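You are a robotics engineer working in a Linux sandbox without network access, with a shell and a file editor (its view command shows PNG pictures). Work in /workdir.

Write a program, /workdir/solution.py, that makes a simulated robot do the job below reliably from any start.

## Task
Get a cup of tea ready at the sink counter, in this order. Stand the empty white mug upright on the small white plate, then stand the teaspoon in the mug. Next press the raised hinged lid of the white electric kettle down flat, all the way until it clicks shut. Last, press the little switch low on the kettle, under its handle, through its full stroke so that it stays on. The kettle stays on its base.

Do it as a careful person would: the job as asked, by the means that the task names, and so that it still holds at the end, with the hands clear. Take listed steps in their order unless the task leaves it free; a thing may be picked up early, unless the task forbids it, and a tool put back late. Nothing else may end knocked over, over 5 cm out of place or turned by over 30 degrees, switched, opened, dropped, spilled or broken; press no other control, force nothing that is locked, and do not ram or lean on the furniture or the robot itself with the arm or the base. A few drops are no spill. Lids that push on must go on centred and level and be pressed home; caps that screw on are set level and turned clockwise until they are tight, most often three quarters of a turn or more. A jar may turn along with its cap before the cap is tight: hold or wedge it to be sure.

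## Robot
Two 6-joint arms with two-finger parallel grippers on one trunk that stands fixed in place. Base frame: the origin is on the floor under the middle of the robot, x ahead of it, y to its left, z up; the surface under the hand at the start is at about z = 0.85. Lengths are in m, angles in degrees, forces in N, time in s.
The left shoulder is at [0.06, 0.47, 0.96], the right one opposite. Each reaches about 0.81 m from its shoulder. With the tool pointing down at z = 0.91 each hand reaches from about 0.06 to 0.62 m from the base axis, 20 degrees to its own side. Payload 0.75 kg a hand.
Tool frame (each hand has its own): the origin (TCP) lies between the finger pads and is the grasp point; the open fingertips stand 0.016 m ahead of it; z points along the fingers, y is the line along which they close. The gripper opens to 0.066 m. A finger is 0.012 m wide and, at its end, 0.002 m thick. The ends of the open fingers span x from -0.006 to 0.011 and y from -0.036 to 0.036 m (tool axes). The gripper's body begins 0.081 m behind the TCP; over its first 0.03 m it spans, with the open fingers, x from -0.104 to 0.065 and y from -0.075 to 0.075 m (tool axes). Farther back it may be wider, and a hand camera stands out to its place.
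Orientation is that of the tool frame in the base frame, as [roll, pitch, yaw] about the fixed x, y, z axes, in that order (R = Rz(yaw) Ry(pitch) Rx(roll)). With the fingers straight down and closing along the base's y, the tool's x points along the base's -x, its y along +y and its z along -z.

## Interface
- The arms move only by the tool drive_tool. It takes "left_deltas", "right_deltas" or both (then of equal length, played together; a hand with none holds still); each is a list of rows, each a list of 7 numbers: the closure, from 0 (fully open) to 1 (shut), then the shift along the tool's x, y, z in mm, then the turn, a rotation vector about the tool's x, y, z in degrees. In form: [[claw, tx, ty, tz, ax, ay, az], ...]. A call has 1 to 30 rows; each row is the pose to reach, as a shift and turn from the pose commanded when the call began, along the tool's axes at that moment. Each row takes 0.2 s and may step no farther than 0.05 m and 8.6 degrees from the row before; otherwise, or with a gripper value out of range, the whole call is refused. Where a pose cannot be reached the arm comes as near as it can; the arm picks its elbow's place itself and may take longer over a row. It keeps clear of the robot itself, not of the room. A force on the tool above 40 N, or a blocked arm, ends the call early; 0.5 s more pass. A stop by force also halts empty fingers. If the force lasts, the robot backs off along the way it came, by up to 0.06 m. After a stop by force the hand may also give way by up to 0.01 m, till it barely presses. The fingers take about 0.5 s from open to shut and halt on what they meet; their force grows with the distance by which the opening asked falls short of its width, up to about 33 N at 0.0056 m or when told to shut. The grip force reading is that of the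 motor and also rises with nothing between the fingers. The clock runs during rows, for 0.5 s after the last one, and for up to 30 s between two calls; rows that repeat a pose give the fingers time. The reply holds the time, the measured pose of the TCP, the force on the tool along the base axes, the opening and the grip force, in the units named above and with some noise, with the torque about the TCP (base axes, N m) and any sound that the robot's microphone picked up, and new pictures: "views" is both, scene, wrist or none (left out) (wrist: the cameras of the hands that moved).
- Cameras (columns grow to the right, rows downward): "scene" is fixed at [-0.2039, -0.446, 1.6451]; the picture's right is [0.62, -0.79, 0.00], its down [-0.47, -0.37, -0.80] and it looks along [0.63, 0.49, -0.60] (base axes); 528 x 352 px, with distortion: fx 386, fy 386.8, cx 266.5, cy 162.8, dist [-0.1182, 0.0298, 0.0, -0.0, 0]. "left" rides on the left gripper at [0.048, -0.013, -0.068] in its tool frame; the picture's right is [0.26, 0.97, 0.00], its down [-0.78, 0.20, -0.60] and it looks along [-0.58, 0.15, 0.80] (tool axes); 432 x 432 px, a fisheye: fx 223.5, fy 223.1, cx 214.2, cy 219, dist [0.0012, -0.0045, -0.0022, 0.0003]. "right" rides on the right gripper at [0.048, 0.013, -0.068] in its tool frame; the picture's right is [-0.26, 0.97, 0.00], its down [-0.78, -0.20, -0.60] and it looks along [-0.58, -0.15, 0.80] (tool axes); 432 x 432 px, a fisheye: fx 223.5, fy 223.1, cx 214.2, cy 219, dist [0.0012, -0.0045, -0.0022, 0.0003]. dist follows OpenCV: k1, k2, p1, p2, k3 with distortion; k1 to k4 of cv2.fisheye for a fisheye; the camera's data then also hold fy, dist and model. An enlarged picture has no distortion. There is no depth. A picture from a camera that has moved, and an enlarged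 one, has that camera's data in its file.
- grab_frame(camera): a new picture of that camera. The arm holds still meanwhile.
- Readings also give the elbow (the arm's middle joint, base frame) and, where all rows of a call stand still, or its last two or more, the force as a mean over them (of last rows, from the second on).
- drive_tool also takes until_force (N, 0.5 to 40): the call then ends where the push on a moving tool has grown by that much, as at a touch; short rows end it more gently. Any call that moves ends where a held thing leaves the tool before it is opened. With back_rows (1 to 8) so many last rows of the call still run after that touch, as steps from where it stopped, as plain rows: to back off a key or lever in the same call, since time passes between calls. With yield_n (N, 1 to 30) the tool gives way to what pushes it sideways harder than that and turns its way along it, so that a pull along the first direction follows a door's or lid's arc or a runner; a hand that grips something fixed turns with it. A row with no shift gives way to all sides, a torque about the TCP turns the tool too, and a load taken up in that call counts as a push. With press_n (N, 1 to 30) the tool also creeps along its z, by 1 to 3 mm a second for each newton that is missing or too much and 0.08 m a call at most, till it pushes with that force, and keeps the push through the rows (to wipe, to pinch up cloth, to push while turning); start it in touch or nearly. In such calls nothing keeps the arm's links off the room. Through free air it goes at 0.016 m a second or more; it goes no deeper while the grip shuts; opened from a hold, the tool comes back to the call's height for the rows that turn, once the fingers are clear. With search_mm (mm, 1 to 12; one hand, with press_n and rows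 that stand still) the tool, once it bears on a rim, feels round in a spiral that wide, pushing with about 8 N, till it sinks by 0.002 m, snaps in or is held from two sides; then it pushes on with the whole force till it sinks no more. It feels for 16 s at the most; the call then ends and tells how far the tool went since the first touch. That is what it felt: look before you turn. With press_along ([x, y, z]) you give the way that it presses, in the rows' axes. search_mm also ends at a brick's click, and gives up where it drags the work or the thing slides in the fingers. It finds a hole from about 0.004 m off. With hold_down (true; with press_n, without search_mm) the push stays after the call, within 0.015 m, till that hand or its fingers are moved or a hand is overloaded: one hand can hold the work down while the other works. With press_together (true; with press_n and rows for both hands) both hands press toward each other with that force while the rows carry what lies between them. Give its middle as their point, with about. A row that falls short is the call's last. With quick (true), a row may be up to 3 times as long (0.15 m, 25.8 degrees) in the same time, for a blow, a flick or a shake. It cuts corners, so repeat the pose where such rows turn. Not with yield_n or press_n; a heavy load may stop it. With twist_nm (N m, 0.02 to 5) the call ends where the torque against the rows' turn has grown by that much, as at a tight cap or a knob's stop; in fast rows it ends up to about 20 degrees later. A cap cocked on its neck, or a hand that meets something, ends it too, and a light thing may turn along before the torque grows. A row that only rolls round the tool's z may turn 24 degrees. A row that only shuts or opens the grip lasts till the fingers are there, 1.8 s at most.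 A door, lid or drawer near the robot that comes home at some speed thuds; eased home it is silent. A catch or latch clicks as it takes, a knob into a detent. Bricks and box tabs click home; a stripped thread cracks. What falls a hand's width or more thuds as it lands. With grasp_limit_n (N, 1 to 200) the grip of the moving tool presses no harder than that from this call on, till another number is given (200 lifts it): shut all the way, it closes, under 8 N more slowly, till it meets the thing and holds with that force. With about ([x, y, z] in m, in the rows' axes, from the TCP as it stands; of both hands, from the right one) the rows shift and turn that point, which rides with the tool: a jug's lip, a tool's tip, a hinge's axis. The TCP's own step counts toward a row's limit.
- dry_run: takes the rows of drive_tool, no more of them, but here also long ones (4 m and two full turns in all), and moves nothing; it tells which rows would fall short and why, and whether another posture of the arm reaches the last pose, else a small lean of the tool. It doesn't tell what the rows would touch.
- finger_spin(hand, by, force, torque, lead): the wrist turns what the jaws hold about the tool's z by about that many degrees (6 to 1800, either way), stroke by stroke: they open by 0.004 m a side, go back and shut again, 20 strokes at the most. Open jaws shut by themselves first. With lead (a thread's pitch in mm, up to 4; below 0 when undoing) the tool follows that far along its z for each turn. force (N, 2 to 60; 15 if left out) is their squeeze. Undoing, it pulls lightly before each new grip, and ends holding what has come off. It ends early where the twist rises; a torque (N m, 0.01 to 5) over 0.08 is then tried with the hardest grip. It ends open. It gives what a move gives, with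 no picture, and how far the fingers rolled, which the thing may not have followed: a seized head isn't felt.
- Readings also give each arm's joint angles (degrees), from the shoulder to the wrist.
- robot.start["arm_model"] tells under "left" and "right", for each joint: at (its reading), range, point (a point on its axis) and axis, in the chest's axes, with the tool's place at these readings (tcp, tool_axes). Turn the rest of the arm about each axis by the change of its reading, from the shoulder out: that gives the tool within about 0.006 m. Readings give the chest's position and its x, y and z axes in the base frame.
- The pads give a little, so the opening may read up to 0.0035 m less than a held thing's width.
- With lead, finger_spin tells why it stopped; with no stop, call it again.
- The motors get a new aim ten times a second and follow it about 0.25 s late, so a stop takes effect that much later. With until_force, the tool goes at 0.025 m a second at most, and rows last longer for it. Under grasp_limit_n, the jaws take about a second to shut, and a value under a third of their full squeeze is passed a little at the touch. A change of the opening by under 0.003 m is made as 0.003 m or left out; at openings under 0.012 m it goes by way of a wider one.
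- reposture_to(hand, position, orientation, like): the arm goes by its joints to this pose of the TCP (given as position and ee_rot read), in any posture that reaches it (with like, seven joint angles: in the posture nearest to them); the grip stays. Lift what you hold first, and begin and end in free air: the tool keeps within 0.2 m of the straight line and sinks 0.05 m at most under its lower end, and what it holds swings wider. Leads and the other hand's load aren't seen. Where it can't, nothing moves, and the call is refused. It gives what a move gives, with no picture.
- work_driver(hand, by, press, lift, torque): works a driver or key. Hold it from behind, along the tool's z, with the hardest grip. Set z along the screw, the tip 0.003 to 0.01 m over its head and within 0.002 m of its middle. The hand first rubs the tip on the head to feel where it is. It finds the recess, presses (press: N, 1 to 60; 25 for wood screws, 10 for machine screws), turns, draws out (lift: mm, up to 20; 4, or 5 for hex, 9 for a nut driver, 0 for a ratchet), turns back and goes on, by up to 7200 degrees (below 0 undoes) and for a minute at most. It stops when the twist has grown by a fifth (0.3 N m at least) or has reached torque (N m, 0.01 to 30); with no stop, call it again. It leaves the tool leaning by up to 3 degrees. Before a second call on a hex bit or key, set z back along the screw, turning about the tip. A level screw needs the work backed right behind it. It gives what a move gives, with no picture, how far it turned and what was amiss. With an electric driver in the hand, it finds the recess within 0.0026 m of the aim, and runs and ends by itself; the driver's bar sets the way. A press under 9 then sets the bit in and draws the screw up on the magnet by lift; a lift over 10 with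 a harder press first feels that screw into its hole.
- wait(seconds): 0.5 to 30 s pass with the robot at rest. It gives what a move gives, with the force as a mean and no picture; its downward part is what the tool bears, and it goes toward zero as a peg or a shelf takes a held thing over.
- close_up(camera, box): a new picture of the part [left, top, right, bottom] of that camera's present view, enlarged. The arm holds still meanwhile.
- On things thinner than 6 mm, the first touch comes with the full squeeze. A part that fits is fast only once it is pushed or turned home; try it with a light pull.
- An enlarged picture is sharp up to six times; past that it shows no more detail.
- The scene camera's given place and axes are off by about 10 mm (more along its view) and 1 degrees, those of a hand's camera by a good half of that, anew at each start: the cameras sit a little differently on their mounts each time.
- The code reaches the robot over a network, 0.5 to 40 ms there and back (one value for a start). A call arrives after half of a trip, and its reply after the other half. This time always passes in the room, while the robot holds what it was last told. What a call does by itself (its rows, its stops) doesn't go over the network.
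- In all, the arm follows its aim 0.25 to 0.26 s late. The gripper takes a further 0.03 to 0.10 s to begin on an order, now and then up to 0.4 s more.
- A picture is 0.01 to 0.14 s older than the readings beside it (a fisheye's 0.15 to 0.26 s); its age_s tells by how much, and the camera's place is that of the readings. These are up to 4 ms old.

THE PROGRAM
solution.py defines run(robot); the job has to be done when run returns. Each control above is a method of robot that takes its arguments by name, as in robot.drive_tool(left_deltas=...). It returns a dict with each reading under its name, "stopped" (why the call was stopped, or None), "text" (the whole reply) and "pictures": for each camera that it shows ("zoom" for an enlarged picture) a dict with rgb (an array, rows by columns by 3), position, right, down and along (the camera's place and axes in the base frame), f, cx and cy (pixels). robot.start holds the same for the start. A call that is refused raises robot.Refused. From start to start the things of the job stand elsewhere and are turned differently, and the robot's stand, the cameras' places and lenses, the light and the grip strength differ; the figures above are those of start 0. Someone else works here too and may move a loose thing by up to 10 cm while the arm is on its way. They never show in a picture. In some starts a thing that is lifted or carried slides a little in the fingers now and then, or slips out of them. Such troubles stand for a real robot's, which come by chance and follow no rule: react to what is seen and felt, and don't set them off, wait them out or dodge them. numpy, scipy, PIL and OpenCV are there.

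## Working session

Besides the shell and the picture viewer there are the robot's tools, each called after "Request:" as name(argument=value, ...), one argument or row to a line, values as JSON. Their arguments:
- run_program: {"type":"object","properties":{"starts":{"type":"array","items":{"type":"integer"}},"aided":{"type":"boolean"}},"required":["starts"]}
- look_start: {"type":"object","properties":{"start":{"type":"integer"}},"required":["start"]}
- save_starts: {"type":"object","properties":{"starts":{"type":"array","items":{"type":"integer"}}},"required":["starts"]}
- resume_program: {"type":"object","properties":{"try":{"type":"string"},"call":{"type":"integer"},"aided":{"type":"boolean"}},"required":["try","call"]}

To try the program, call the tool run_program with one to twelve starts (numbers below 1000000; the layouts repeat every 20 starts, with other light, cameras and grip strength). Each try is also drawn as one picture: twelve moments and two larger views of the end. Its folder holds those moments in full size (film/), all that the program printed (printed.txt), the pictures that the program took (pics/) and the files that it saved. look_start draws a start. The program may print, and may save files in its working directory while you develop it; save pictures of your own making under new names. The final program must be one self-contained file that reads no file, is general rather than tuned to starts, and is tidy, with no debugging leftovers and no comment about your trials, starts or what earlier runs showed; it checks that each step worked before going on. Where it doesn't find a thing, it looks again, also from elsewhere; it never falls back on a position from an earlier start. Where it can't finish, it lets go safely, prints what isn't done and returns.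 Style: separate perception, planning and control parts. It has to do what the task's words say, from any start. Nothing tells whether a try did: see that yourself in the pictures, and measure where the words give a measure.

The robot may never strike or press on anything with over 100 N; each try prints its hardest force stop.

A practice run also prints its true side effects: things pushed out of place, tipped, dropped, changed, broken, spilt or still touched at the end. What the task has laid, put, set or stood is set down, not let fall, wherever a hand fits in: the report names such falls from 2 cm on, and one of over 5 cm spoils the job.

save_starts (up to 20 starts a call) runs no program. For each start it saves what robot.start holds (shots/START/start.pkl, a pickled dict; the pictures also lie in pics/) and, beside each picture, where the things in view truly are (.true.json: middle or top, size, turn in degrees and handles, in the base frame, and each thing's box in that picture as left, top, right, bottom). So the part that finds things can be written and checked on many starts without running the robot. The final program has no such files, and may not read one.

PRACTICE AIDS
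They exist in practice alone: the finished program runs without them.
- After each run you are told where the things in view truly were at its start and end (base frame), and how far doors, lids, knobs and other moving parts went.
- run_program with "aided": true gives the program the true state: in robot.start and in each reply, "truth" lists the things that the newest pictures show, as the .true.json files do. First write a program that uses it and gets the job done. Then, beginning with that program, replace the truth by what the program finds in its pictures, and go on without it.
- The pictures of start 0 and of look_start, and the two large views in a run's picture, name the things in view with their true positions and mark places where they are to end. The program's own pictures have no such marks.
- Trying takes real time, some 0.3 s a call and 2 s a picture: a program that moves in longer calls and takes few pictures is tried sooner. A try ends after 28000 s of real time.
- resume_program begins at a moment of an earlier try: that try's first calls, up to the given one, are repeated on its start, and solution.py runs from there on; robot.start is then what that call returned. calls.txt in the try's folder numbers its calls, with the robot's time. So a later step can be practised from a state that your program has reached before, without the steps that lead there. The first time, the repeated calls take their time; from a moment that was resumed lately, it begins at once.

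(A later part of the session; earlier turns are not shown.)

Request:
run_program(
  starts=[101,102,103,104,105,106,107,108,109,110],
)

```text
start 101: the program ran to its end; ended at 339 s after 222 calls; force stops 0; side effects: none; picture: runs/024_start101/film.png
truly, at the start (base frame, m): white mug middle [0.454, 0.143, 0.889], turned -40.0 degrees; small enamel plate middle [0.355, -0.099, 0.86], turned -124.0 degrees; teaspoon middle [0.437, -0.33, 0.853], turned -152.0 degrees; grounds mug top [0.44, 0.155, 0.856], turned -40.0 degrees; kettle lid middle [0.593, -0.125, 1.119], turned to 82.0 degrees (shut 0.0, open 82.0); kettle switch middle [0.602, -0.177, 0.889], turned to 0.0 degrees (shut 0.0, open 14.0); water jug middle [0.416, -0.6, 0.925], turned 0.0 degrees; sponge middle [0.281, -0.379, 0.87]; sink tap middle [0.603, 0.46, 1.053], turned to 0.0 degrees (shut 0.0, open 120.0); immersion heater middle [0.448, -0.48, 0.867], turned 180.0 degrees; coffee bean jar lid middle [0.26, -0.76, 0.964], turned -90.0 degrees; coffee bean jar middle [0.26, -0.76, 0.909], turned -90.0 degrees; sink blind winder middle [0.652, -0.426, 1.344], turned to 0.0 degrees (shut 0.0, open 1440.0); immersion heater plug middle [0.688, -0.55, 1.0], turned -90.0 degrees; kettle base plug middle [0.688, -0.36, 1.0], turned -90.0 degrees; immersion heater switch middle [0.67, -0.66, 0.993], turned to -0.0 degrees (shut 0.0, open 55.0)
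truly, at the end (base frame, m): white mug middle [0.365, -0.114, 0.894], turned -56.0 degrees; small enamel plate middle [0.355, -0.099, 0.859], turned -124.0 degrees; teaspoon middle [0.355, -0.081, 0.914], turned -94.0 degrees; grounds mug top [0.355, -0.098, 0.861], turned -56.0 degrees; kettle lid middle [0.585, -0.078, 1.066], turned to -0.0 degrees (shut 0.0, open 82.0); kettle switch middle [0.601, -0.176, 0.88], turned to 14.0 degrees (shut 0.0, open 14.0); water jug middle [0.416, -0.6, 0.925], turned 0.0 degrees; sponge middle [0.281, -0.379, 0.87]; sink tap middle [0.603, 0.46, 1.053], turned to 0.0 degrees (shut 0.0, open 120.0); immersion heater middle [0.448, -0.48, 0.867], turned 180.0 degrees; coffee bean jar lid middle [0.26, -0.76, 0.964], turned -90.0 degrees; sink blind winder middle [0.652, -0.426, 1.344], turned to 0.0 degrees (shut 0.0, open 1440.0); coffee bean jar middle [0.26, -0.76, 0.909], turned -90.0 degrees; immersion heater plug middle [0.688, -0.55, 1.0], turned -90.0 degrees; kettle base plug middle [0.688, -0.36, 1.0], turned -90.0 degrees; immersion heater switch middle [0.67, -0.66, 0.993], turned to -0.0 degrees (shut 0.0, open 55.0)
truly, parts that move: kettle lid turns from 0 (shut) to 82 (open) degrees: 82 at the start, -0 to 82 on the way, -0 at the end; kettle switch turns from 0 (shut) to 14 (open) degrees: 0 at the start, 0 to 14 on the way, 14 at the end; sink tap turns from 0 (shut) to 120 (open) degrees: 0 at the start, 0 to 0 on the way, 0 at the end; sink blind winder turns from 0 (shut) to 1440 (open) degrees: 0 at the start, 0 to 0 on the way, 0 at the end; immersion heater switch turns from 0 (shut) to 55 (open) degrees: -0 at the start, -0 to -0 on the way, -0 at the end
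Done: mug on the plate, spoon in the mug, lid shut, kettle on.

start 102: the program ran to its end; ended at 409 s after 274 calls; force stops 0; side effects: none; picture: runs/024_start102/film.png
truly, at the start (base frame, m): white mug middle [0.502, 0.073, 0.889], turned -69.0 degrees; small enamel plate middle [0.355, -0.184, 0.859], turned 158.0 degrees; teaspoon middle [0.499, -0.387, 0.853], turned 96.0 degrees; grounds mug top [0.495, 0.09, 0.856], turned -69.0 degrees; kettle lid middle [0.593, -0.175, 1.119], turned to 82.0 degrees (shut 0.0, open 82.0); kettle switch middle [0.602, -0.227, 0.889], turned to 0.0 degrees (shut 0.0, open 14.0); sponge middle [0.281, -0.429, 0.87]; water jug middle [0.416, -0.65, 0.925], turned 0.0 degrees; sink tap middle [0.603, 0.41, 1.053], turned to 0.0 degrees (shut 0.0, open 120.0); immersion heater middle [0.448, -0.53, 0.867], turned 180.0 degrees; coffee bean jar lid middle [0.26, -0.81, 0.964], turned -90.0 degrees; sink blind winder middle [0.652, -0.476, 1.344], turned to 0.0 degrees (shut 0.0, open 1440.0); kettle base plug middle [0.688, -0.41, 1.0], turned -90.0 degrees; immersion heater plug middle [0.688, -0.6, 1.0], turned -90.0 degrees; coffee bean jar middle [0.26, -0.81, 0.909], turned -90.0 degrees
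truly, at the end (base frame, m): white mug middle [0.356, -0.201, 0.894], turned -95.0 degrees; small enamel plate middle [0.355, -0.184, 0.859], turned 158.0 degrees; teaspoon middle [0.375, -0.185, 0.914], turned -178.0 degrees; grounds mug top [0.358, -0.183, 0.861], turned -95.0 degrees; kettle lid middle [0.586, -0.129, 1.065], turned to -0.0 degrees (shut 0.0, open 82.0); kettle switch middle [0.602, -0.226, 0.879], turned to 14.0 degrees (shut 0.0, open 14.0); sponge middle [0.281, -0.429, 0.87]; sink tap middle [0.603, 0.41, 1.053], turned to 0.0 degrees (shut 0.0, open 120.0); water jug middle [0.416, -0.65, 0.925], turned 0.0 degrees; immersion heater middle [0.448, -0.53, 0.867], turned 180.0 degrees; sink blind winder middle [0.652, -0.476, 1.344], turned to 0.0 degrees (shut 0.0, open 1440.0); coffee bean jar lid middle [0.26, -0.81, 0.964], turned -90.0 degrees; kettle base plug middle [0.688, -0.41, 1.0], turned -90.0 degrees; immersion heater plug middle [0.688, -0.6, 1.0], turned -90.0 degrees; coffee bean jar middle [0.26, -0.81, 0.909], turned -90.0 degrees
truly, parts that move: kettle lid turns from 0 (shut) to 82 (open) degrees: 82 at the start, -0 to 82 on the way, -0 at the end; kettle switch turns from 0 (shut) to 14 (open) degrees: 0 at the start, 0 to 14 on the way, 14 at the end; sink tap turns from 0 (shut) to 120 (open) degrees: 0 at the start, 0 to 0 on the way, 0 at the end; sink blind winder turns from 0 (shut) to 1440 (open) degrees: 0 at the start, 0 to 0 on the way, 0 at the end
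Done: mug on the plate, spoon in the mug, lid shut, kettle on.

start 103: the program ran to its end; ended at 340 s after 222 calls; force stops 0; side effects: none; picture: runs/024_start103/film.png
truly, at the start (base frame, m): white mug middle [0.522, 0.111, 0.889], turned -12.0 degrees; small enamel plate middle [0.356, -0.017, 0.859], turned 127.0 degrees; teaspoon middle [0.449, -0.365, 0.853], turned -61.0 degrees; grounds mug top [0.504, 0.115, 0.856], turned -12.0 degrees; kettle lid middle [0.593, -0.125, 1.119], turned to 82.0 degrees (shut 0.0, open 82.0); kettle switch middle [0.602, -0.177, 0.889], turned to 0.0 degrees (shut 0.0, open 14.0); water jug middle [0.416, -0.6, 0.925], turned 0.0 degrees; sponge middle [0.281, -0.379, 0.87]; sink tap middle [0.603, 0.46, 1.053], turned to 0.0 degrees (shut 0.0, open 120.0); immersion heater middle [0.448, -0.48, 0.867], turned 180.0 degrees; coffee bean jar lid middle [0.26, -0.76, 0.964], turned -90.0 degrees; coffee bean jar middle [0.26, -0.76, 0.909], turned -90.0 degrees; sink blind winder middle [0.652, -0.426, 1.344], turned to 0.0 degrees (shut 0.0, open 1440.0); immersion heater plug middle [0.688, -0.55, 1.0], turned -90.0 degrees; kettle base plug middle [0.688, -0.36, 1.0], turned -90.0 degrees; immersion heater switch middle [0.67, -0.66, 0.993], turned to -0.0 degrees (shut 0.0, open 55.0)
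truly, at the end (base frame, m): white mug middle [0.377, -0.024, 0.894], turned -30.0 degrees; small enamel plate middle [0.356, -0.017, 0.859], turned 127.0 degrees; teaspoon middle [0.358, 0.003, 0.915], turned -83.0 degrees; grounds mug top [0.361, -0.015, 0.861], turned -30.0 degrees; kettle lid middle [0.586, -0.079, 1.065], turned to -0.0 degrees (shut 0.0, open 82.0); kettle switch middle [0.603, -0.176, 0.879], turned to 14.0 degrees (shut 0.0, open 14.0); water jug middle [0.416, -0.6, 0.925], turned 0.0 degrees; sponge middle [0.281, -0.379, 0.87]; sink tap middle [0.603, 0.46, 1.053], turned to 0.0 degrees (shut 0.0, open 120.0); immersion heater middle [0.448, -0.48, 0.867], turned 180.0 degrees; coffee bean jar lid middle [0.26, -0.76, 0.964], turned -90.0 degrees; coffee bean jar middle [0.26, -0.76, 0.909], turned -90.0 degrees; sink blind winder middle [0.652, -0.426, 1.344], turned to 0.0 degrees (shut 0.0, open 1440.0); immersion heater plug middle [0.688, -0.55, 1.0], turned -90.0 degrees; kettle base plug middle [0.688, -0.36, 1.0], turned -90.0 degrees; immersion heater switch middle [0.67, -0.66, 0.993], turned to -0.0 degrees (shut 0.0, open 55.0)
truly, parts that move: kettle lid turns from 0 (shut) to 82 (open) degrees: 82 at the start, -0 to 82 on the way, -0 at the end; kettle switch turns from 0 (shut) to 14 (open) degrees: 0 at the start, 0 to 14 on the way, 14 at the end; sink tap turns from 0 (shut) to 120 (open) degrees: 0 at the start, 0 to 0 on the way, 0 at the end; sink blind winder turns from 0 (shut) to 1440 (open) degrees: 0 at the start, 0 to 0 on the way, 0 at the end; immersion heater switch turns from 0 (shut) to 55 (open) degrees: -0 at the start, -0 to -0 on the way, -0 at the end
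Done: mug on the plate, spoon in the mug, lid shut, kettle on.

start 104: the program ran to its end; ended at 1357 s after 551 calls; force stops 0; side effects: none; picture: runs/024_start104/film.png
truly, at the start (base frame, m): white mug middle [0.371, 0.198, 0.889], turned -38.0 degrees; small enamel plate middle [0.353, -0.049, 0.86], turned -47.0 degrees; teaspoon middle [0.468, -0.306, 0.853], turned -71.0 degrees; grounds mug top [0.356, 0.209, 0.856], turned -38.0 degrees; kettle lid middle [0.593, -0.125, 1.119], turned to 82.0 degrees (shut 0.0, open 82.0); kettle switch middle [0.602, -0.177, 0.889], turned to 0.0 degrees (shut 0.0, open 14.0); water jug middle [0.416, -0.6, 0.925], turned 0.0 degrees; sponge middle [0.281, -0.379, 0.87]; sink tap middle [0.603, 0.46, 1.053], turned to 0.0 degrees (shut 0.0, open 120.0); immersion heater middle [0.448, -0.48, 0.867], turned 180.0 degrees; coffee bean jar lid middle [0.26, -0.76, 0.964], turned -90.0 degrees; coffee bean jar middle [0.26, -0.76, 0.909], turned -90.0 degrees; sink blind winder middle [0.652, -0.426, 1.344], turned to 0.0 degrees (shut 0.0, open 1440.0); immersion heater plug middle [0.688, -0.55, 1.0], turned -90.0 degrees; kettle base plug middle [0.688, -0.36, 1.0], turned -90.0 degrees; immersion heater switch middle [0.67, -0.66, 0.993], turned to -0.0 degrees (shut 0.0, open 55.0)
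truly, at the end (base frame, m): white mug middle [0.366, -0.065, 0.894], turned -56.0 degrees; small enamel plate middle [0.354, -0.049, 0.86], turned -46.0 degrees; teaspoon middle [0.356, -0.029, 0.916], turned -97.0 degrees; grounds mug top [0.356, -0.049, 0.861], turned -56.0 degrees; kettle lid middle [0.583, -0.079, 1.065], turned to -0.0 degrees (shut 0.0, open 82.0); kettle switch middle [0.602, -0.177, 0.889], turned to 0.0 degrees (shut 0.0, open 14.0); water jug middle [0.416, -0.6, 0.925], turned 0.0 degrees; sponge middle [0.281, -0.379, 0.87]; sink tap middle [0.603, 0.46, 1.053], turned to 0.0 degrees (shut 0.0, open 120.0); immersion heater middle [0.448, -0.48, 0.867], turned 180.0 degrees; coffee bean jar lid middle [0.26, -0.76, 0.964], turned -90.0 degrees; coffee bean jar middle [0.26, -0.76, 0.909], turned -90.0 degrees; sink blind winder middle [0.652, -0.426, 1.344], turned to 0.0 degrees (shut 0.0, open 1440.0); immersion heater plug middle [0.688, -0.55, 1.0], turned -90.0 degrees; kettle base plug middle [0.688, -0.36, 1.0], turned -90.0 degrees; immersion heater switch middle [0.67, -0.66, 0.993], turned to -0.0 degrees (shut 0.0, open 55.0)
truly, parts that move: kettle lid turns from 0 (shut) to 82 (open) degrees: 82 at the start, -0 to 82 on the way, -0 at the end; kettle switch turns from 0 (shut) to 14 (open) degrees: 0 at the start, 0 to 14 on the way, 0 at the end; sink tap turns from 0 (shut) to 120 (open) degrees: 0 at the start, 0 to 0 on the way, 0 at the end; sink blind winder turns from 0 (shut) to 1440 (open) degrees: 0 at the start, 0 to 0 on the way, 0 at the end; immersion heater switch turns from 0 (shut) to 55 (open) degrees: -0 at the start, -0 to -0 on the way, -0 at the end
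Beginning this step again, because the spoon was not found.
Beginning this step again, because the spoon was not found.
Beginning this step again, because the spoon was not found.
Beginning this step again, because the spoon was not found.
Beginning this step again, because the spoon was not found.
Beginning this step again, because the spoon was not found.
Not done, because the spoon did not come to stand in the mug: making sure of mug and spoon

start 105: the program ran to its end; ended at 332 s after 227 calls; force stops 0; side effects: none; picture: runs/024_start105/film.png
truly, at the start (base frame, m): white mug middle [0.5, 0.181, 0.889], turned -91.0 degrees; small enamel plate middle [0.355, 0.035, 0.859], turned -76.0 degrees; teaspoon middle [0.445, -0.275, 0.853], turned 3.0 degrees; grounds mug top [0.5, 0.2, 0.856], turned -91.0 degrees; kettle lid middle [0.593, -0.075, 1.119], turned to 82.0 degrees (shut 0.0, open 82.0); kettle switch middle [0.602, -0.127, 0.889], turned to 0.0 degrees (shut 0.0, open 14.0); water jug middle [0.416, -0.55, 0.925], turned 0.0 degrees; coffee bean jar lid middle [0.26, -0.71, 0.964], turned -90.0 degrees; sponge middle [0.281, -0.329, 0.87]; sink tap middle [0.603, 0.51, 1.053], turned to 0.0 degrees (shut 0.0, open 120.0); immersion heater middle [0.448, -0.43, 0.867], turned 180.0 degrees; coffee bean jar middle [0.26, -0.71, 0.909], turned -90.0 degrees; sink blind winder middle [0.652, -0.376, 1.344], turned to 0.0 degrees (shut 0.0, open 1440.0); immersion heater plug middle [0.688, -0.5, 1.0], turned -90.0 degrees; ground coffee jar lid middle [0.25, -0.82, 0.934], turned -90.0 degrees; immersion heater switch middle [0.67, -0.61, 0.993], turned to -0.0 degrees (shut 0.0, open 55.0)
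truly, at the end (base frame, m): white mug middle [0.35, 0.018, 0.894], turned -112.0 degrees; small enamel plate middle [0.355, 0.035, 0.859], turned -75.0 degrees; teaspoon middle [0.351, 0.052, 0.914], turned -77.0 degrees; grounds mug top [0.357, 0.035, 0.861], turned -112.0 degrees; kettle lid middle [0.583, -0.028, 1.065], turned to -0.0 degrees (shut 0.0, open 82.0); kettle switch middle [0.601, -0.124, 0.879], turned to 14.0 degrees (shut 0.0, open 14.0); water jug middle [0.416, -0.55, 0.925], turned 0.0 degrees; coffee bean jar lid middle [0.26, -0.71, 0.964], turned -90.0 degrees; sink tap middle [0.603, 0.51, 1.053], turned to 0.0 degrees (shut 0.0, open 120.0); sponge middle [0.281, -0.329, 0.87]; immersion heater middle [0.448, -0.43, 0.867], turned 180.0 degrees; coffee bean jar middle [0.26, -0.71, 0.909], turned -90.0 degrees; sink blind winder middle [0.652, -0.376, 1.344], turned to 0.0 degrees (shut 0.0, open 1440.0); immersion heater plug middle [0.688, -0.5, 1.0], turned -90.0 degrees; ground coffee jar lid middle [0.25, -0.82, 0.934], turned -90.0 degrees; immersion heater switch middle [0.67, -0.61, 0.993], turned to -0.0 degrees (shut 0.0, open 55.0)
truly, parts that move: kettle lid turns from 0 (shut) to 82 (open) degrees: 82 at the start, -0 to 82 on the way, -0 at the end; kettle switch turns from 0 (shut) to 14 (open) degrees: 0 at the start, 0 to 14 on the way, 14 at the end; sink tap turns from 0 (shut) to 120 (open) degrees: 0 at the start, 0 to 0 on the way, 0 at the end; sink blind winder turns from 0 (shut) to 1440 (open) degrees: 0 at the start, 0 to 0 on the way, 0 at the end; immersion heater switch turns from 0 (shut) to 55 (open) degrees: -0 at the start, -0 to -0 on the way, -0 at the end; coffee mill crank turns from 0 (shut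) to 360 (open) degrees: 0 at the start, 0 to 0 on the way, 0 at the end
Done: mug on the plate, spoon in the mug, lid shut, kettle on.

start 106: the program ran to its end; ended at 323 s after 210 calls; force stops 0; side effects: none; picture: runs/024_start106/film.png
truly, at the start (base frame, m): white mug middle [0.458, 0.108, 0.889], turned -139.0 degrees; small enamel plate middle [0.354, -0.073, 0.86], turned 14.0 degrees; teaspoon middle [0.382, -0.262, 0.853], turned 5.0 degrees; grounds mug top [0.472, 0.12, 0.856], turned -139.0 degrees; kettle lid middle [0.593, -0.125, 1.119], turned to 82.0 degrees (shut 0.0, open 82.0); kettle switch middle [0.602, -0.177, 0.889], turned to 0.0 degrees (shut 0.0, open 14.0); water jug middle [0.416, -0.6, 0.925], turned 0.0 degrees; sponge middle [0.281, -0.379, 0.87]; sink tap middle [0.603, 0.46, 1.053], turned to 0.0 degrees (shut 0.0, open 120.0); immersion heater middle [0.448, -0.48, 0.867], turned 180.0 degrees; coffee bean jar lid middle [0.26, -0.76, 0.964], turned -90.0 degrees; coffee bean jar middle [0.26, -0.76, 0.909], turned -90.0 degrees; sink blind winder middle [0.652, -0.426, 1.344], turned to 0.0 degrees (shut 0.0, open 1440.0); immersion heater plug middle [0.688, -0.55, 1.0], turned -90.0 degrees; kettle base plug middle [0.688, -0.36, 1.0], turned -90.0 degrees; immersion heater switch middle [0.67, -0.66, 0.993], turned to -0.0 degrees (shut 0.0, open 55.0)
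truly, at the end (base frame, m): white mug middle [0.338, -0.08, 0.894], turned -161.0 degrees; small enamel plate middle [0.355, -0.073, 0.859], turned 14.0 degrees; teaspoon middle [0.353, -0.056, 0.914], turned -82.0 degrees; grounds mug top [0.356, -0.073, 0.861], turned -161.0 degrees; kettle lid middle [0.584, -0.076, 1.065], turned to -0.0 degrees (shut 0.0, open 82.0); kettle switch middle [0.603, -0.173, 0.879], turned to 14.0 degrees (shut 0.0, open 14.0); water jug middle [0.416, -0.6, 0.925], turned 0.0 degrees; sponge middle [0.281, -0.379, 0.87]; sink tap middle [0.603, 0.46, 1.053], turned to 0.0 degrees (shut 0.0, open 120.0); immersion heater middle [0.448, -0.48, 0.867], turned 180.0 degrees; coffee bean jar lid middle [0.26, -0.76, 0.964], turned -90.0 degrees; coffee bean jar middle [0.26, -0.76, 0.909], turned -90.0 degrees; sink blind winder middle [0.652, -0.426, 1.344], turned to 0.0 degrees (shut 0.0, open 1440.0); immersion heater plug middle [0.688, -0.55, 1.0], turned -90.0 degrees; kettle base plug middle [0.688, -0.36, 1.0], turned -90.0 degrees; immersion heater switch middle [0.67, -0.66, 0.993], turned to -0.0 degrees (shut 0.0, open 55.0)
truly, parts that move: kettle lid turns from 0 (shut) to 82 (open) degrees: 82 at the start, -0 to 82 on the way, -0 at the end; kettle switch turns from 0 (shut) to 14 (open) degrees: 0 at the start, 0 to 14 on the way, 14 at the end; sink tap turns from 0 (shut) to 120 (open) degrees: 0 at the start, 0 to 0 on the way, 0 at the end; sink blind winder turns from 0 (shut) to 1440 (open) degrees: 0 at the start, 0 to 0 on the way, 0 at the end; immersion heater switch turns from 0 (shut) to 55 (open) degrees: -0 at the start, -0 to -0 on the way, -0 at the end
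Done: mug on the plate, spoon in the mug, lid shut, kettle on.

start 107: the program ran to its end; ended at 324 s after 221 calls; force stops 0; side effects: none; picture: runs/024_start107/film.png
truly, at the start (base frame, m): white mug middle [0.514, 0.148, 0.889], turned -90.0 degrees; small enamel plate middle [0.352, -0.018, 0.861], turned 117.0 degrees; teaspoon middle [0.466, -0.323, 0.853], turned -122.0 degrees; grounds mug top [0.514, 0.167, 0.856], turned -90.0 degrees; kettle lid middle [0.593, -0.075, 1.119], turned to 82.0 degrees (shut 0.0, open 82.0); kettle switch middle [0.602, -0.127, 0.889], turned to 0.0 degrees (shut 0.0, open 14.0); water jug middle [0.416, -0.55, 0.925], turned 0.0 degrees; coffee bean jar lid middle [0.26, -0.71, 0.964], turned -90.0 degrees; sponge middle [0.281, -0.329, 0.87]; sink tap middle [0.603, 0.51, 1.053], turned to 0.0 degrees (shut 0.0, open 120.0); immersion heater middle [0.448, -0.43, 0.867], turned 180.0 degrees; coffee bean jar middle [0.26, -0.71, 0.909], turned -90.0 degrees; sink blind winder middle [0.652, -0.376, 1.344], turned to 0.0 degrees (shut 0.0, open 1440.0); immersion heater plug middle [0.688, -0.5, 1.0], turned -90.0 degrees; ground coffee jar lid middle [0.25, -0.82, 0.934], turned -90.0 degrees; immersion heater switch middle [0.67, -0.61, 0.993], turned to -0.0 degrees (shut 0.0, open 55.0)
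truly, at the end (base frame, m): white mug middle [0.348, -0.036, 0.896], turned -108.0 degrees; small enamel plate middle [0.352, -0.018, 0.861], turned 117.0 degrees; teaspoon middle [0.353, -0.007, 0.912], turned -84.0 degrees; grounds mug top [0.353, -0.018, 0.862], turned -108.0 degrees; kettle lid middle [0.586, -0.029, 1.065], turned to -0.0 degrees (shut 0.0, open 82.0); kettle switch middle [0.603, -0.126, 0.879], turned to 14.0 degrees (shut 0.0, open 14.0); water jug middle [0.416, -0.55, 0.925], turned 0.0 degrees; sink tap middle [0.603, 0.51, 1.053], turned to 0.0 degrees (shut 0.0, open 120.0); coffee bean jar lid middle [0.26, -0.71, 0.964], turned -90.0 degrees; sponge middle [0.281, -0.329, 0.87]; immersion heater middle [0.448, -0.43, 0.867], turned 180.0 degrees; coffee bean jar middle [0.26, -0.71, 0.909], turned -90.0 degrees; sink blind winder middle [0.652, -0.376, 1.344], turned to 0.0 degrees (shut 0.0, open 1440.0); immersion heater plug middle [0.688, -0.5, 1.0], turned -90.0 degrees; ground coffee jar lid middle [0.25, -0.82, 0.934], turned -90.0 degrees; immersion heater switch middle [0.67, -0.61, 0.993], turned to -0.0 degrees (shut 0.0, open 55.0)
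truly, parts that move: kettle lid turns from 0 (shut) to 82 (open) degrees: 82 at the start, -0 to 82 on the way, -0 at the end; kettle switch turns from 0 (shut) to 14 (open) degrees: 0 at the start, 0 to 14 on the way, 14 at the end; sink tap turns from 0 (shut) to 120 (open) degrees: 0 at the start, 0 to 0 on the way, 0 at the end; sink blind winder turns from 0 (shut) to 1440 (open) degrees: 0 at the start, 0 to 0 on the way, 0 at the end; immersion heater switch turns from 0 (shut) to 55 (open) degrees: -0 at the start, -0 to -0 on the way, -0 at the end; coffee mill crank turns from 0 (shut) to 360 (open) degrees: 0 at the start, 0 to 0 on the way, 0 at the end
Done: mug on the plate, spoon in the mug, lid shut, kettle on.

start 108: the program ran to its end; ended at 350 s after 231 calls; force stops 0; side effects: none; picture: runs/024_start108/film.png
truly, at the start (base frame, m): white mug middle [0.546, 0.112, 0.889], turned -163.0 degrees; small enamel plate middle [0.357, -0.065, 0.859], turned -45.0 degrees; teaspoon middle [0.476, -0.234, 0.853], turned -32.0 degrees; grounds mug top [0.564, 0.117, 0.856], turned -163.0 degrees; kettle lid middle [0.593, -0.125, 1.119], turned to 82.0 degrees (shut 0.0, open 82.0); kettle switch middle [0.602, -0.177, 0.889], turned to 0.0 degrees (shut 0.0, open 14.0); water jug middle [0.416, -0.6, 0.925], turned 0.0 degrees; sponge middle [0.281, -0.379, 0.87]; sink tap middle [0.603, 0.46, 1.053], turned to 0.0 degrees (shut 0.0, open 120.0); immersion heater middle [0.448, -0.48, 0.867], turned 180.0 degrees; coffee bean jar lid middle [0.26, -0.76, 0.964], turned -90.0 degrees; coffee bean jar middle [0.26, -0.76, 0.909], turned -90.0 degrees; sink blind winder middle [0.652, -0.426, 1.344], turned to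 0.0 degrees (shut 0.0, open 1440.0); immersion heater plug middle [0.688, -0.55, 1.0], turned -90.0 degrees; kettle base plug middle [0.688, -0.36, 1.0], turned -90.0 degrees; immersion heater switch middle [0.67, -0.66, 0.993], turned to -0.0 degrees (shut 0.0, open 55.0)
truly, at the end (base frame, m): white mug middle [0.341, -0.062, 0.894], turned 173.0 degrees; small enamel plate middle [0.357, -0.065, 0.859], turned -45.0 degrees; teaspoon middle [0.359, -0.046, 0.915], turned -89.0 degrees; grounds mug top [0.359, -0.064, 0.861], turned 173.0 degrees; kettle lid middle [0.584, -0.081, 1.065], turned to -0.0 degrees (shut 0.0, open 82.0); kettle switch middle [0.601, -0.178, 0.879], turned to 14.0 degrees (shut 0.0, open 14.0); water jug middle [0.416, -0.6, 0.925], turned 0.0 degrees; sink tap middle [0.603, 0.46, 1.053], turned to 0.0 degrees (shut 0.0, open 120.0); sponge middle [0.281, -0.379, 0.87]; immersion heater middle [0.448, -0.48, 0.867], turned 180.0 degrees; coffee bean jar lid middle [0.26, -0.76, 0.964], turned -90.0 degrees; sink blind winder middle [0.652, -0.426, 1.344], turned to 0.0 degrees (shut 0.0, open 1440.0); coffee bean jar middle [0.26, -0.76, 0.909], turned -90.0 degrees; immersion heater plug middle [0.688, -0.55, 1.0], turned -90.0 degrees; kettle base plug middle [0.688, -0.36, 1.0], turned -90.0 degrees; immersion heater switch middle [0.67, -0.66, 0.993], turned to -0.0 degrees (shut 0.0, open 55.0)
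truly, parts that move: kettle lid turns from 0 (shut) to 82 (open) degrees: 82 at the start, -0 to 82 on the way, -0 at the end; kettle switch turns from 0 (shut) to 14 (open) degrees: 0 at the start, 0 to 14 on the way, 14 at the end; sink tap turns from 0 (shut) to 120 (open) degrees: 0 at the start, 0 to 0 on the way, 0 at the end; sink blind winder turns from 0 (shut) to 1440 (open) degrees: 0 at the start, 0 to 0 on the way, 0 at the end; immersion heater switch turns from 0 (shut) to 55 (open) degrees: -0 at the start, -0 to -0 on the way, -0 at the end
Done: mug on the plate, spoon in the mug, lid shut, kettle on.

start 109: the program ran to its end; ended at 321 s after 215 calls; force stops 0; side effects: none; picture: runs/024_start109/film.png
truly, at the start (base frame, m): white mug middle [0.44, 0.177, 0.889], turned 167.0 degrees; small enamel plate middle [0.355, 0.026, 0.859], turned 121.0 degrees; teaspoon middle [0.487, -0.328, 0.853], turned 77.0 degrees; grounds mug top [0.458, 0.173, 0.856], turned 167.0 degrees; kettle lid middle [0.593, -0.125, 1.119], turned to 82.0 degrees (shut 0.0, open 82.0); kettle switch middle [0.602, -0.177, 0.889], turned to 0.0 degrees (shut 0.0, open 14.0); water jug middle [0.416, -0.6, 0.925], turned 0.0 degrees; sponge middle [0.281, -0.379, 0.87]; sink tap middle [0.603, 0.46, 1.053], turned to 0.0 degrees (shut 0.0, open 120.0); immersion heater middle [0.448, -0.48, 0.867], turned 180.0 degrees; coffee bean jar lid middle [0.26, -0.76, 0.964], turned -90.0 degrees; coffee bean jar middle [0.26, -0.76, 0.909], turned -90.0 degrees; sink blind winder middle [0.652, -0.426, 1.344], turned to 0.0 degrees (shut 0.0, open 1440.0); immersion heater plug middle [0.688, -0.55, 1.0], turned -90.0 degrees; kettle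 base plug middle [0.688, -0.36, 1.0], turned -90.0 degrees; immersion heater switch middle [0.67, -0.66, 0.993], turned to -0.0 degrees (shut 0.0, open 55.0)
truly, at the end (base frame, m): white mug middle [0.341, 0.034, 0.894], turned 153.0 degrees; small enamel plate middle [0.355, 0.026, 0.859], turned 121.0 degrees; teaspoon middle [0.374, 0.029, 0.914], turned -164.0 degrees; grounds mug top [0.358, 0.026, 0.861], turned 153.0 degrees; kettle lid middle [0.584, -0.076, 1.065], turned to -0.0 degrees (shut 0.0, open 82.0); kettle switch middle [0.604, -0.173, 0.88], turned to 14.0 degrees (shut 0.0, open 14.0); water jug middle [0.416, -0.6, 0.925], turned 0.0 degrees; sponge middle [0.281, -0.379, 0.87]; sink tap middle [0.603, 0.46, 1.053], turned to 0.0 degrees (shut 0.0, open 120.0); immersion heater middle [0.448, -0.48, 0.867], turned 180.0 degrees; coffee bean jar lid middle [0.26, -0.76, 0.964], turned -90.0 degrees; coffee bean jar middle [0.26, -0.76, 0.909], turned -90.0 degrees; sink blind winder middle [0.652, -0.426, 1.344], turned to 0.0 degrees (shut 0.0, open 1440.0); immersion heater plug middle [0.688, -0.55, 1.0], turned -90.0 degrees; kettle base plug middle [0.688, -0.36, 1.0], turned -90.0 degrees; immersion heater switch middle [0.67, -0.66, 0.993], turned to -0.0 degrees (shut 0.0, open 55.0)
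truly, parts that move: kettle lid turns from 0 (shut) to 82 (open) degrees: 82 at the start, -0 to 82 on the way, -0 at the end; kettle switch turns from 0 (shut) to 14 (open) degrees: 0 at the start, 0 to 14 on the way, 14 at the end; sink tap turns from 0 (shut) to 120 (open) degrees: 0 at the start, 0 to 0 on the way, 0 at the end; sink blind winder turns from 0 (shut) to 1440 (open) degrees: 0 at the start, 0 to 0 on the way, 0 at the end; immersion heater switch turns from 0 (shut) to 55 (open) degrees: -0 at the start, -0 to -0 on the way, -0 at the end
Done: mug on the plate, spoon in the mug, lid shut, kettle on.

start 110: the program ran to its end; ended at 424 s after 284 calls; force stops 0; side effects: none; picture: runs/024_start110/film.png
truly, at the start (base frame, m): white mug middle [0.529, 0.204, 0.889], turned 22.0 degrees; small enamel plate middle [0.354, -0.145, 0.859], turned -115.0 degrees; teaspoon middle [0.493, -0.265, 0.853], turned -158.0 degrees; grounds mug top [0.512, 0.197, 0.856], turned 22.0 degrees; kettle lid middle [0.593, -0.125, 1.119], turned to 82.0 degrees (shut 0.0, open 82.0); kettle switch middle [0.602, -0.177, 0.889], turned to 0.0 degrees (shut 0.0, open 14.0); water jug middle [0.416, -0.6, 0.925], turned 0.0 degrees; sponge middle [0.281, -0.379, 0.87]; sink tap middle [0.603, 0.46, 1.053], turned to 0.0 degrees (shut 0.0, open 120.0); immersion heater middle [0.448, -0.48, 0.867], turned 180.0 degrees; coffee bean jar lid middle [0.26, -0.76, 0.964], turned -90.0 degrees; coffee bean jar middle [0.26, -0.76, 0.909], turned -90.0 degrees; sink blind winder middle [0.652, -0.426, 1.344], turned to 0.0 degrees (shut 0.0, open 1440.0); immersion heater plug middle [0.688, -0.55, 1.0], turned -90.0 degrees; kettle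 base plug middle [0.688, -0.36, 1.0], turned -90.0 degrees; immersion heater switch middle [0.67, -0.66, 0.993], turned to -0.0 degrees (shut 0.0, open 55.0)
truly, at the end (base frame, m): white mug middle [0.373, -0.149, 0.894], turned -18.0 degrees; small enamel plate middle [0.354, -0.145, 0.859], turned -115.0 degrees; teaspoon middle [0.377, -0.141, 0.917], turned -174.0 degrees; grounds mug top [0.356, -0.144, 0.861], turned -18.0 degrees; kettle lid middle [0.586, -0.079, 1.065], turned to -0.0 degrees (shut 0.0, open 82.0); kettle switch middle [0.603, -0.177, 0.88], turned to 14.0 degrees (shut 0.0, open 14.0); water jug middle [0.416, -0.6, 0.925], turned 0.0 degrees; sponge middle [0.281, -0.379, 0.87]; sink tap middle [0.603, 0.46, 1.053], turned to 0.0 degrees (shut 0.0, open 120.0); immersion heater middle [0.448, -0.48, 0.867], turned 180.0 degrees; coffee bean jar lid middle [0.26, -0.76, 0.964], turned -90.0 degrees; sink blind winder middle [0.652, -0.426, 1.344], turned to 0.0 degrees (shut 0.0, open 1440.0); coffee bean jar middle [0.26, -0.76, 0.909], turned -90.0 degrees; immersion heater plug middle [0.688, -0.55, 1.0], turned -90.0 degrees; kettle base plug middle [0.688, -0.36, 1.0], turned -90.0 degrees; immersion heater switch middle [0.67, -0.66, 0.993], turned to -0.0 degrees (shut 0.0, open 55.0)
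truly, parts that move: kettle lid turns from 0 (shut) to 82 (open) degrees: 82 at the start, -0 to 82 on the way, -0 at the end; kettle switch turns from 0 (shut) to 14 (open) degrees: 0 at the start, 0 to 14 on the way, 14 at the end; sink tap turns from 0 (shut) to 120 (open) degrees: 0 at the start, 0 to 0 on the way, 0 at the end; sink blind winder turns from 0 (shut) to 1440 (open) degrees: 0 at the start, 0 to 0 on the way, 0 at the end; immersion heater switch turns from 0 (shut) to 55 (open) degrees: -0 at the start, -0 to -0 on the way, -0 at the end
Done: mug on the plate, spoon in the mug, lid shut, kettle on.
```

```bash
cd /workdir && grep -v "    match" runs/024_start104/notes.txt | awk 'NR>=55 && NR<=175' | cut -c1-190
```

```text
[109]   rim mug  [0.92]
[109] find_mug Mug[354.3, -47.5, 856.0] 300.0 
[121] press 113.9 109.7/6 106.0/4 105.5/7
[132]   rim plate [352.6, -46.9, 850.0] [0.69, 0.77, 0.5]
[132]   rim mug  [0.52, 0.95, 0.92]
[132] find_mug Mug[354.2, -47.6, 856.0] 300.0 
[132] > stand_mug_on_plate
[132] plan_look_from (right, P[330.7, -64.1, 1025.4]h35z[0.21, 0.15, -0.97])
[141]   sight r 444 [-2, 0, 1, 0, 0, 0] tip [339, -59, 1015] open 66.0
[141]   rim mug  [0.96]
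[141] find_mug Mug[353.6, -47.8, 856.0] 305.0 
[141] mug_clutter 0.541
[141] > shut_lid
[141] plan_lid_push Push(side='right', flank=-1, heading=45.45879265732712, tilt=48)
[147]   sight r 632 [1, 2, 2, 0, 0, 0] tip [436, -265, 1059] open 66.0
[147] refine_kettle P[580.8, -72.2, 850.0]h-81z[0.0, 0.0, 1.0]
[161] !! click None
[162] press 234.4 233.1/9 229.7/-4 229.0/9 228.7/10 228.7/-6 228.3/11 227.8/16 226.8/18 225.3/17*
[167]   sight r 625 [0, 0, 0, 0, 0, 0] tip [431, -262, 1058] open 65.8
[167] refine_kettle P[579.2, -72.7, 850.0]h-79z[0.0, 0.0, 1.0]
[167] lid_angle 4
[167] > switch_on
[167] plan_switch_push Push(side='right', flank=-1, heading=55.6935022994512, tilt=60)
[172]   sight r 132 [0, -2, 1, 0, 0, 0] tip [540, -267, 963] open 65.8
[176]   sight r 64 [1, 0, -1, -1, 0, 0] tip [577, -213, 923] open 0.0
[183] !! click None
[184] press 53.4 48.6/6 46.4/9 46.2/8 45.4/8 35.6/4*
[191]   sight r 621 [-5, 2, -4, 0, 2, 1] tip [428, -266, 1056] open 65.9
[191] refine_kettle P[578.1, -74.3, 850.0]h-84z[0.0, 0.0, 1.0]
[191] lamp_is_lit True
[198]   rim plate [352.6, -46.9, 850.0] [0.69, 0.77, 0.48]
[198]   rim mug  [0.5, 0.95, 0.92]
[198] find_mug Mug[354.2, -47.6, 856.0] 300.0 
[198] > stand_spoon_in_mug
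[198] > stand_mug_on_plate
[198] plan_look_from (right, P[330.7, -64.1, 1025.4]h35z[0.21, 0.15, -0.97])
[207]   sight r 416 [0, -2, -1, 0, 0, 0] tip [338, -59, 1010] open 65.9
[207]   rim mug  [0.96]
[207] find_mug Mug[353.6, -47.9, 856.0] 305.0 
[207] mug_clutter 0.35
[207] find_spoon P[389.9, 21.2, 868.0]h-116z[-0.04, -0.09, 1.0]
[207] pick left at 100 skew 0 pitch 0 [-51.0, 43.0, 57.0, -0.0, 80.0, 65.0] aside P[449.7, 130.0, 866.5]h64z[-0.04, -0.09, -1.0]
[216]   sight l 216 [0, -1, 1, 0, 1, 0] tip [407, 53, 943] open 66.0
[216] refind_spoon None
[216] find_spoon None
[216] plan_look_from (right, P[411.2, -330.1, 991.9]h0z[0.26, 0.0, -0.97])
[226]   sight r 498 [-3, 0, -1, 0, 0, 0] tip [419, -331, 976] open 65.9
[226] find_spoon None
[226] plan_look_from (right, P[252.6, -308.7, 991.9]h18z[0.25, 0.08, -0.97])
[227] !! click None
[230]   sight r 280 [-1, 3, 2, 0, 0, 0] tip [264, -305, 978] open 65.9
[230] find_spoon None
[230] plan_look_from (right, P[257.3, -137.6, 991.9]h38z[0.2, 0.16, -0.97])
[234]   sight r 223 [5, 0, 0, 0, 0, 0] tip [270, -130, 982] open 65.9
[234] find_spoon None
[234] plan_look_from (right, P[393.4, -151.0, 991.9]h23z[0.24, 0.1, -0.97])
[238]   sight r 459 [-1, -2, -1, 0, 0, 0] tip [402, -147, 981] open 65.9
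[238] find_spoon None
[238] plan_look_from (left, P[394.4, 93.2, 991.9]h-27z[0.23, -0.12, -0.97])
[247]   sight l 457 [-1, 1, 1, 0, 0, 0] tip [404, 87, 980] open 66.0
[247] find_spoon None
[247] plan_look_from (left, P[275.3, 108.4, 991.9]h-81z[0.04, -0.26, -0.97])
[255]   sight l 189 [2, -3, 3, 0, 0, 0] tip [276, 96, 979] open 66.0
[255] find_spoon None
[255] PRINT Beginning this step again, because the spoon was not found.
[255] > let_go
[264]   rim plate [352.6, -46.9, 850.0] [0.69, 0.77, 0.48]
[264]   rim mug  [0.54, 0.93, 0.91]
[264] find_mug Mug[354.3, -47.5, 856.0] 300.0 
[264] > stand_mug_on_plate
[264] refind_spoon P[389.9, 21.2, 868.0]h-117z[-0.05, -0.09, 1.0]
[264] pick left at 100 skew 0 pitch 0 [-51.0, 43.0, 57.0, -0.0, 80.0, 66.0] aside P[450.2, 129.8, 866.5]h63z[-0.05, -0.09, -1.0]
[270]   sight l 201 [-1, 0, -3, 1, 0, 0] tip [406, 52, 939] open 66.0
[270] refind_spoon None
[270] find_spoon None
[270] plan_look_from (right, P[411.2, -330.1, 991.9]h0z[0.26, 0.0, -0.97])
[283]   sight r 501 [-1, 0, 0, 0, 0, 0] tip [420, -331, 977] open 65.9
[283] find_spoon None
[283] plan_look_from (right, P[252.6, -308.7, 991.9]h18z[0.25, 0.08, -0.97])
[287]   sight r 279 [-1, 3, 2, 0, 0, 0] tip [260, -303, 980] open 65.9
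[287] find_spoon None
[287] plan_look_from (right, P[257.3, -137.6, 991.9]h38z[0.2, 0.16, -0.97])
[291]   sight r 220 [4, 0, 0, 0, 0, 0] tip [272, -132, 980] open 65.9
[291] find_spoon None
[291] plan_look_from (right, P[393.4, -151.0, 991.9]h23z[0.24, 0.1, -0.97])
[295]   sight r 465 [-1, -2, -1, 0, 0, 0] tip [399, -149, 982] open 65.9
[295] find_spoon None
[295] plan_look_from (left, P[394.4, 93.2, 991.9]h-27z[0.23, -0.12, -0.97])
[304]   sight l 463 [-1, 2, 1, -1, -1, 0] tip [405, 90, 984] open 66.0
[304] find_spoon None
[304] plan_look_from (left, P[275.3, 108.4, 991.9]h-81z[0.04, -0.26, -0.97])
[312]   sight l 195 [1, -2, 3, 0, 0, 0] tip [277, 97, 982] open 66.0
[312] find_spoon None
[312] PRINT Beginning this step again, because the spoon was not found.
[312] > let_go
[321]   rim plate [352.6, -46.9, 850.0] [0.69, 0.77, 0.48]
[321]   rim mug  [0.52, 0.95, 0.92]
[321] find_mug Mug[354.2, -47.6, 856.0] 300.0 
[321] > stand_mug_on_plate
[321] refind_spoon P[389.9, 21.2, 868.0]h-117z[-0.05, -0.09, 1.0]
[321] pick left at 100 skew 0 pitch 0 [-51.0, 43.0, 57.0, -0.0, 80.0, 66.0] aside P[450.2, 129.8, 866.5]h63z[-0.05, -0.09, -1.0]
[327]   sight l 218 [-1, 1, -3, 1, 0, 0] tip [407, 52, 942] open 66.0
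[327] refind_spoon None
[327] find_spoon None
[327] plan_look_from (right, P[411.2, -330.1, 991.9]h0z[0.26, 0.0, -0.97])
[340]   sight r 504 [-1, 0, 0, 0, 0, 0] tip [419, -329, 978] open 65.9
[340] find_spoon None
[340] plan_look_from (right, P[252.6, -308.7, 991.9]h18z[0.25, 0.08, -0.97])
[344]   sight r 279 [-1, 3, 2, 0, 0, 0] tip [262, -305, 979] open 65.9
[344] find_spoon None
[344] plan_look_from (right, P[257.3, -137.6, 991.9]h38z[0.2, 0.16, -0.97])
[348]   sight r 214 [4, 0, 0, 0, 0, 0] tip [270, -132, 980] open 65.9
[348] find_spoon None
[348] plan_look_from (right, P[393.4, -151.0, 991.9]h23z[0.24, 0.1, -0.97])
[352]   sight r 444 [-1, -1, 0, 0, 0, 0] tip [401, -151, 976] open 65.9
[352] find_spoon None
[352] plan_look_from (left, P[394.4, 93.2, 991.9]h-27z[0.23, -0.12, -0.97])
[361]   sight l 448 [0, 0, 2, 0, -1, 0] tip [402, 88, 980] open 66.0
[361] find_spoon None
[361] plan_look_from (left, P[275.3, 108.4, 991.9]h-81z[0.04, -0.26, -0.97])
[369]   sight l 191 [1, -2, 3, -1, 0, 0] tip [277, 96, 980] open 66.0
```

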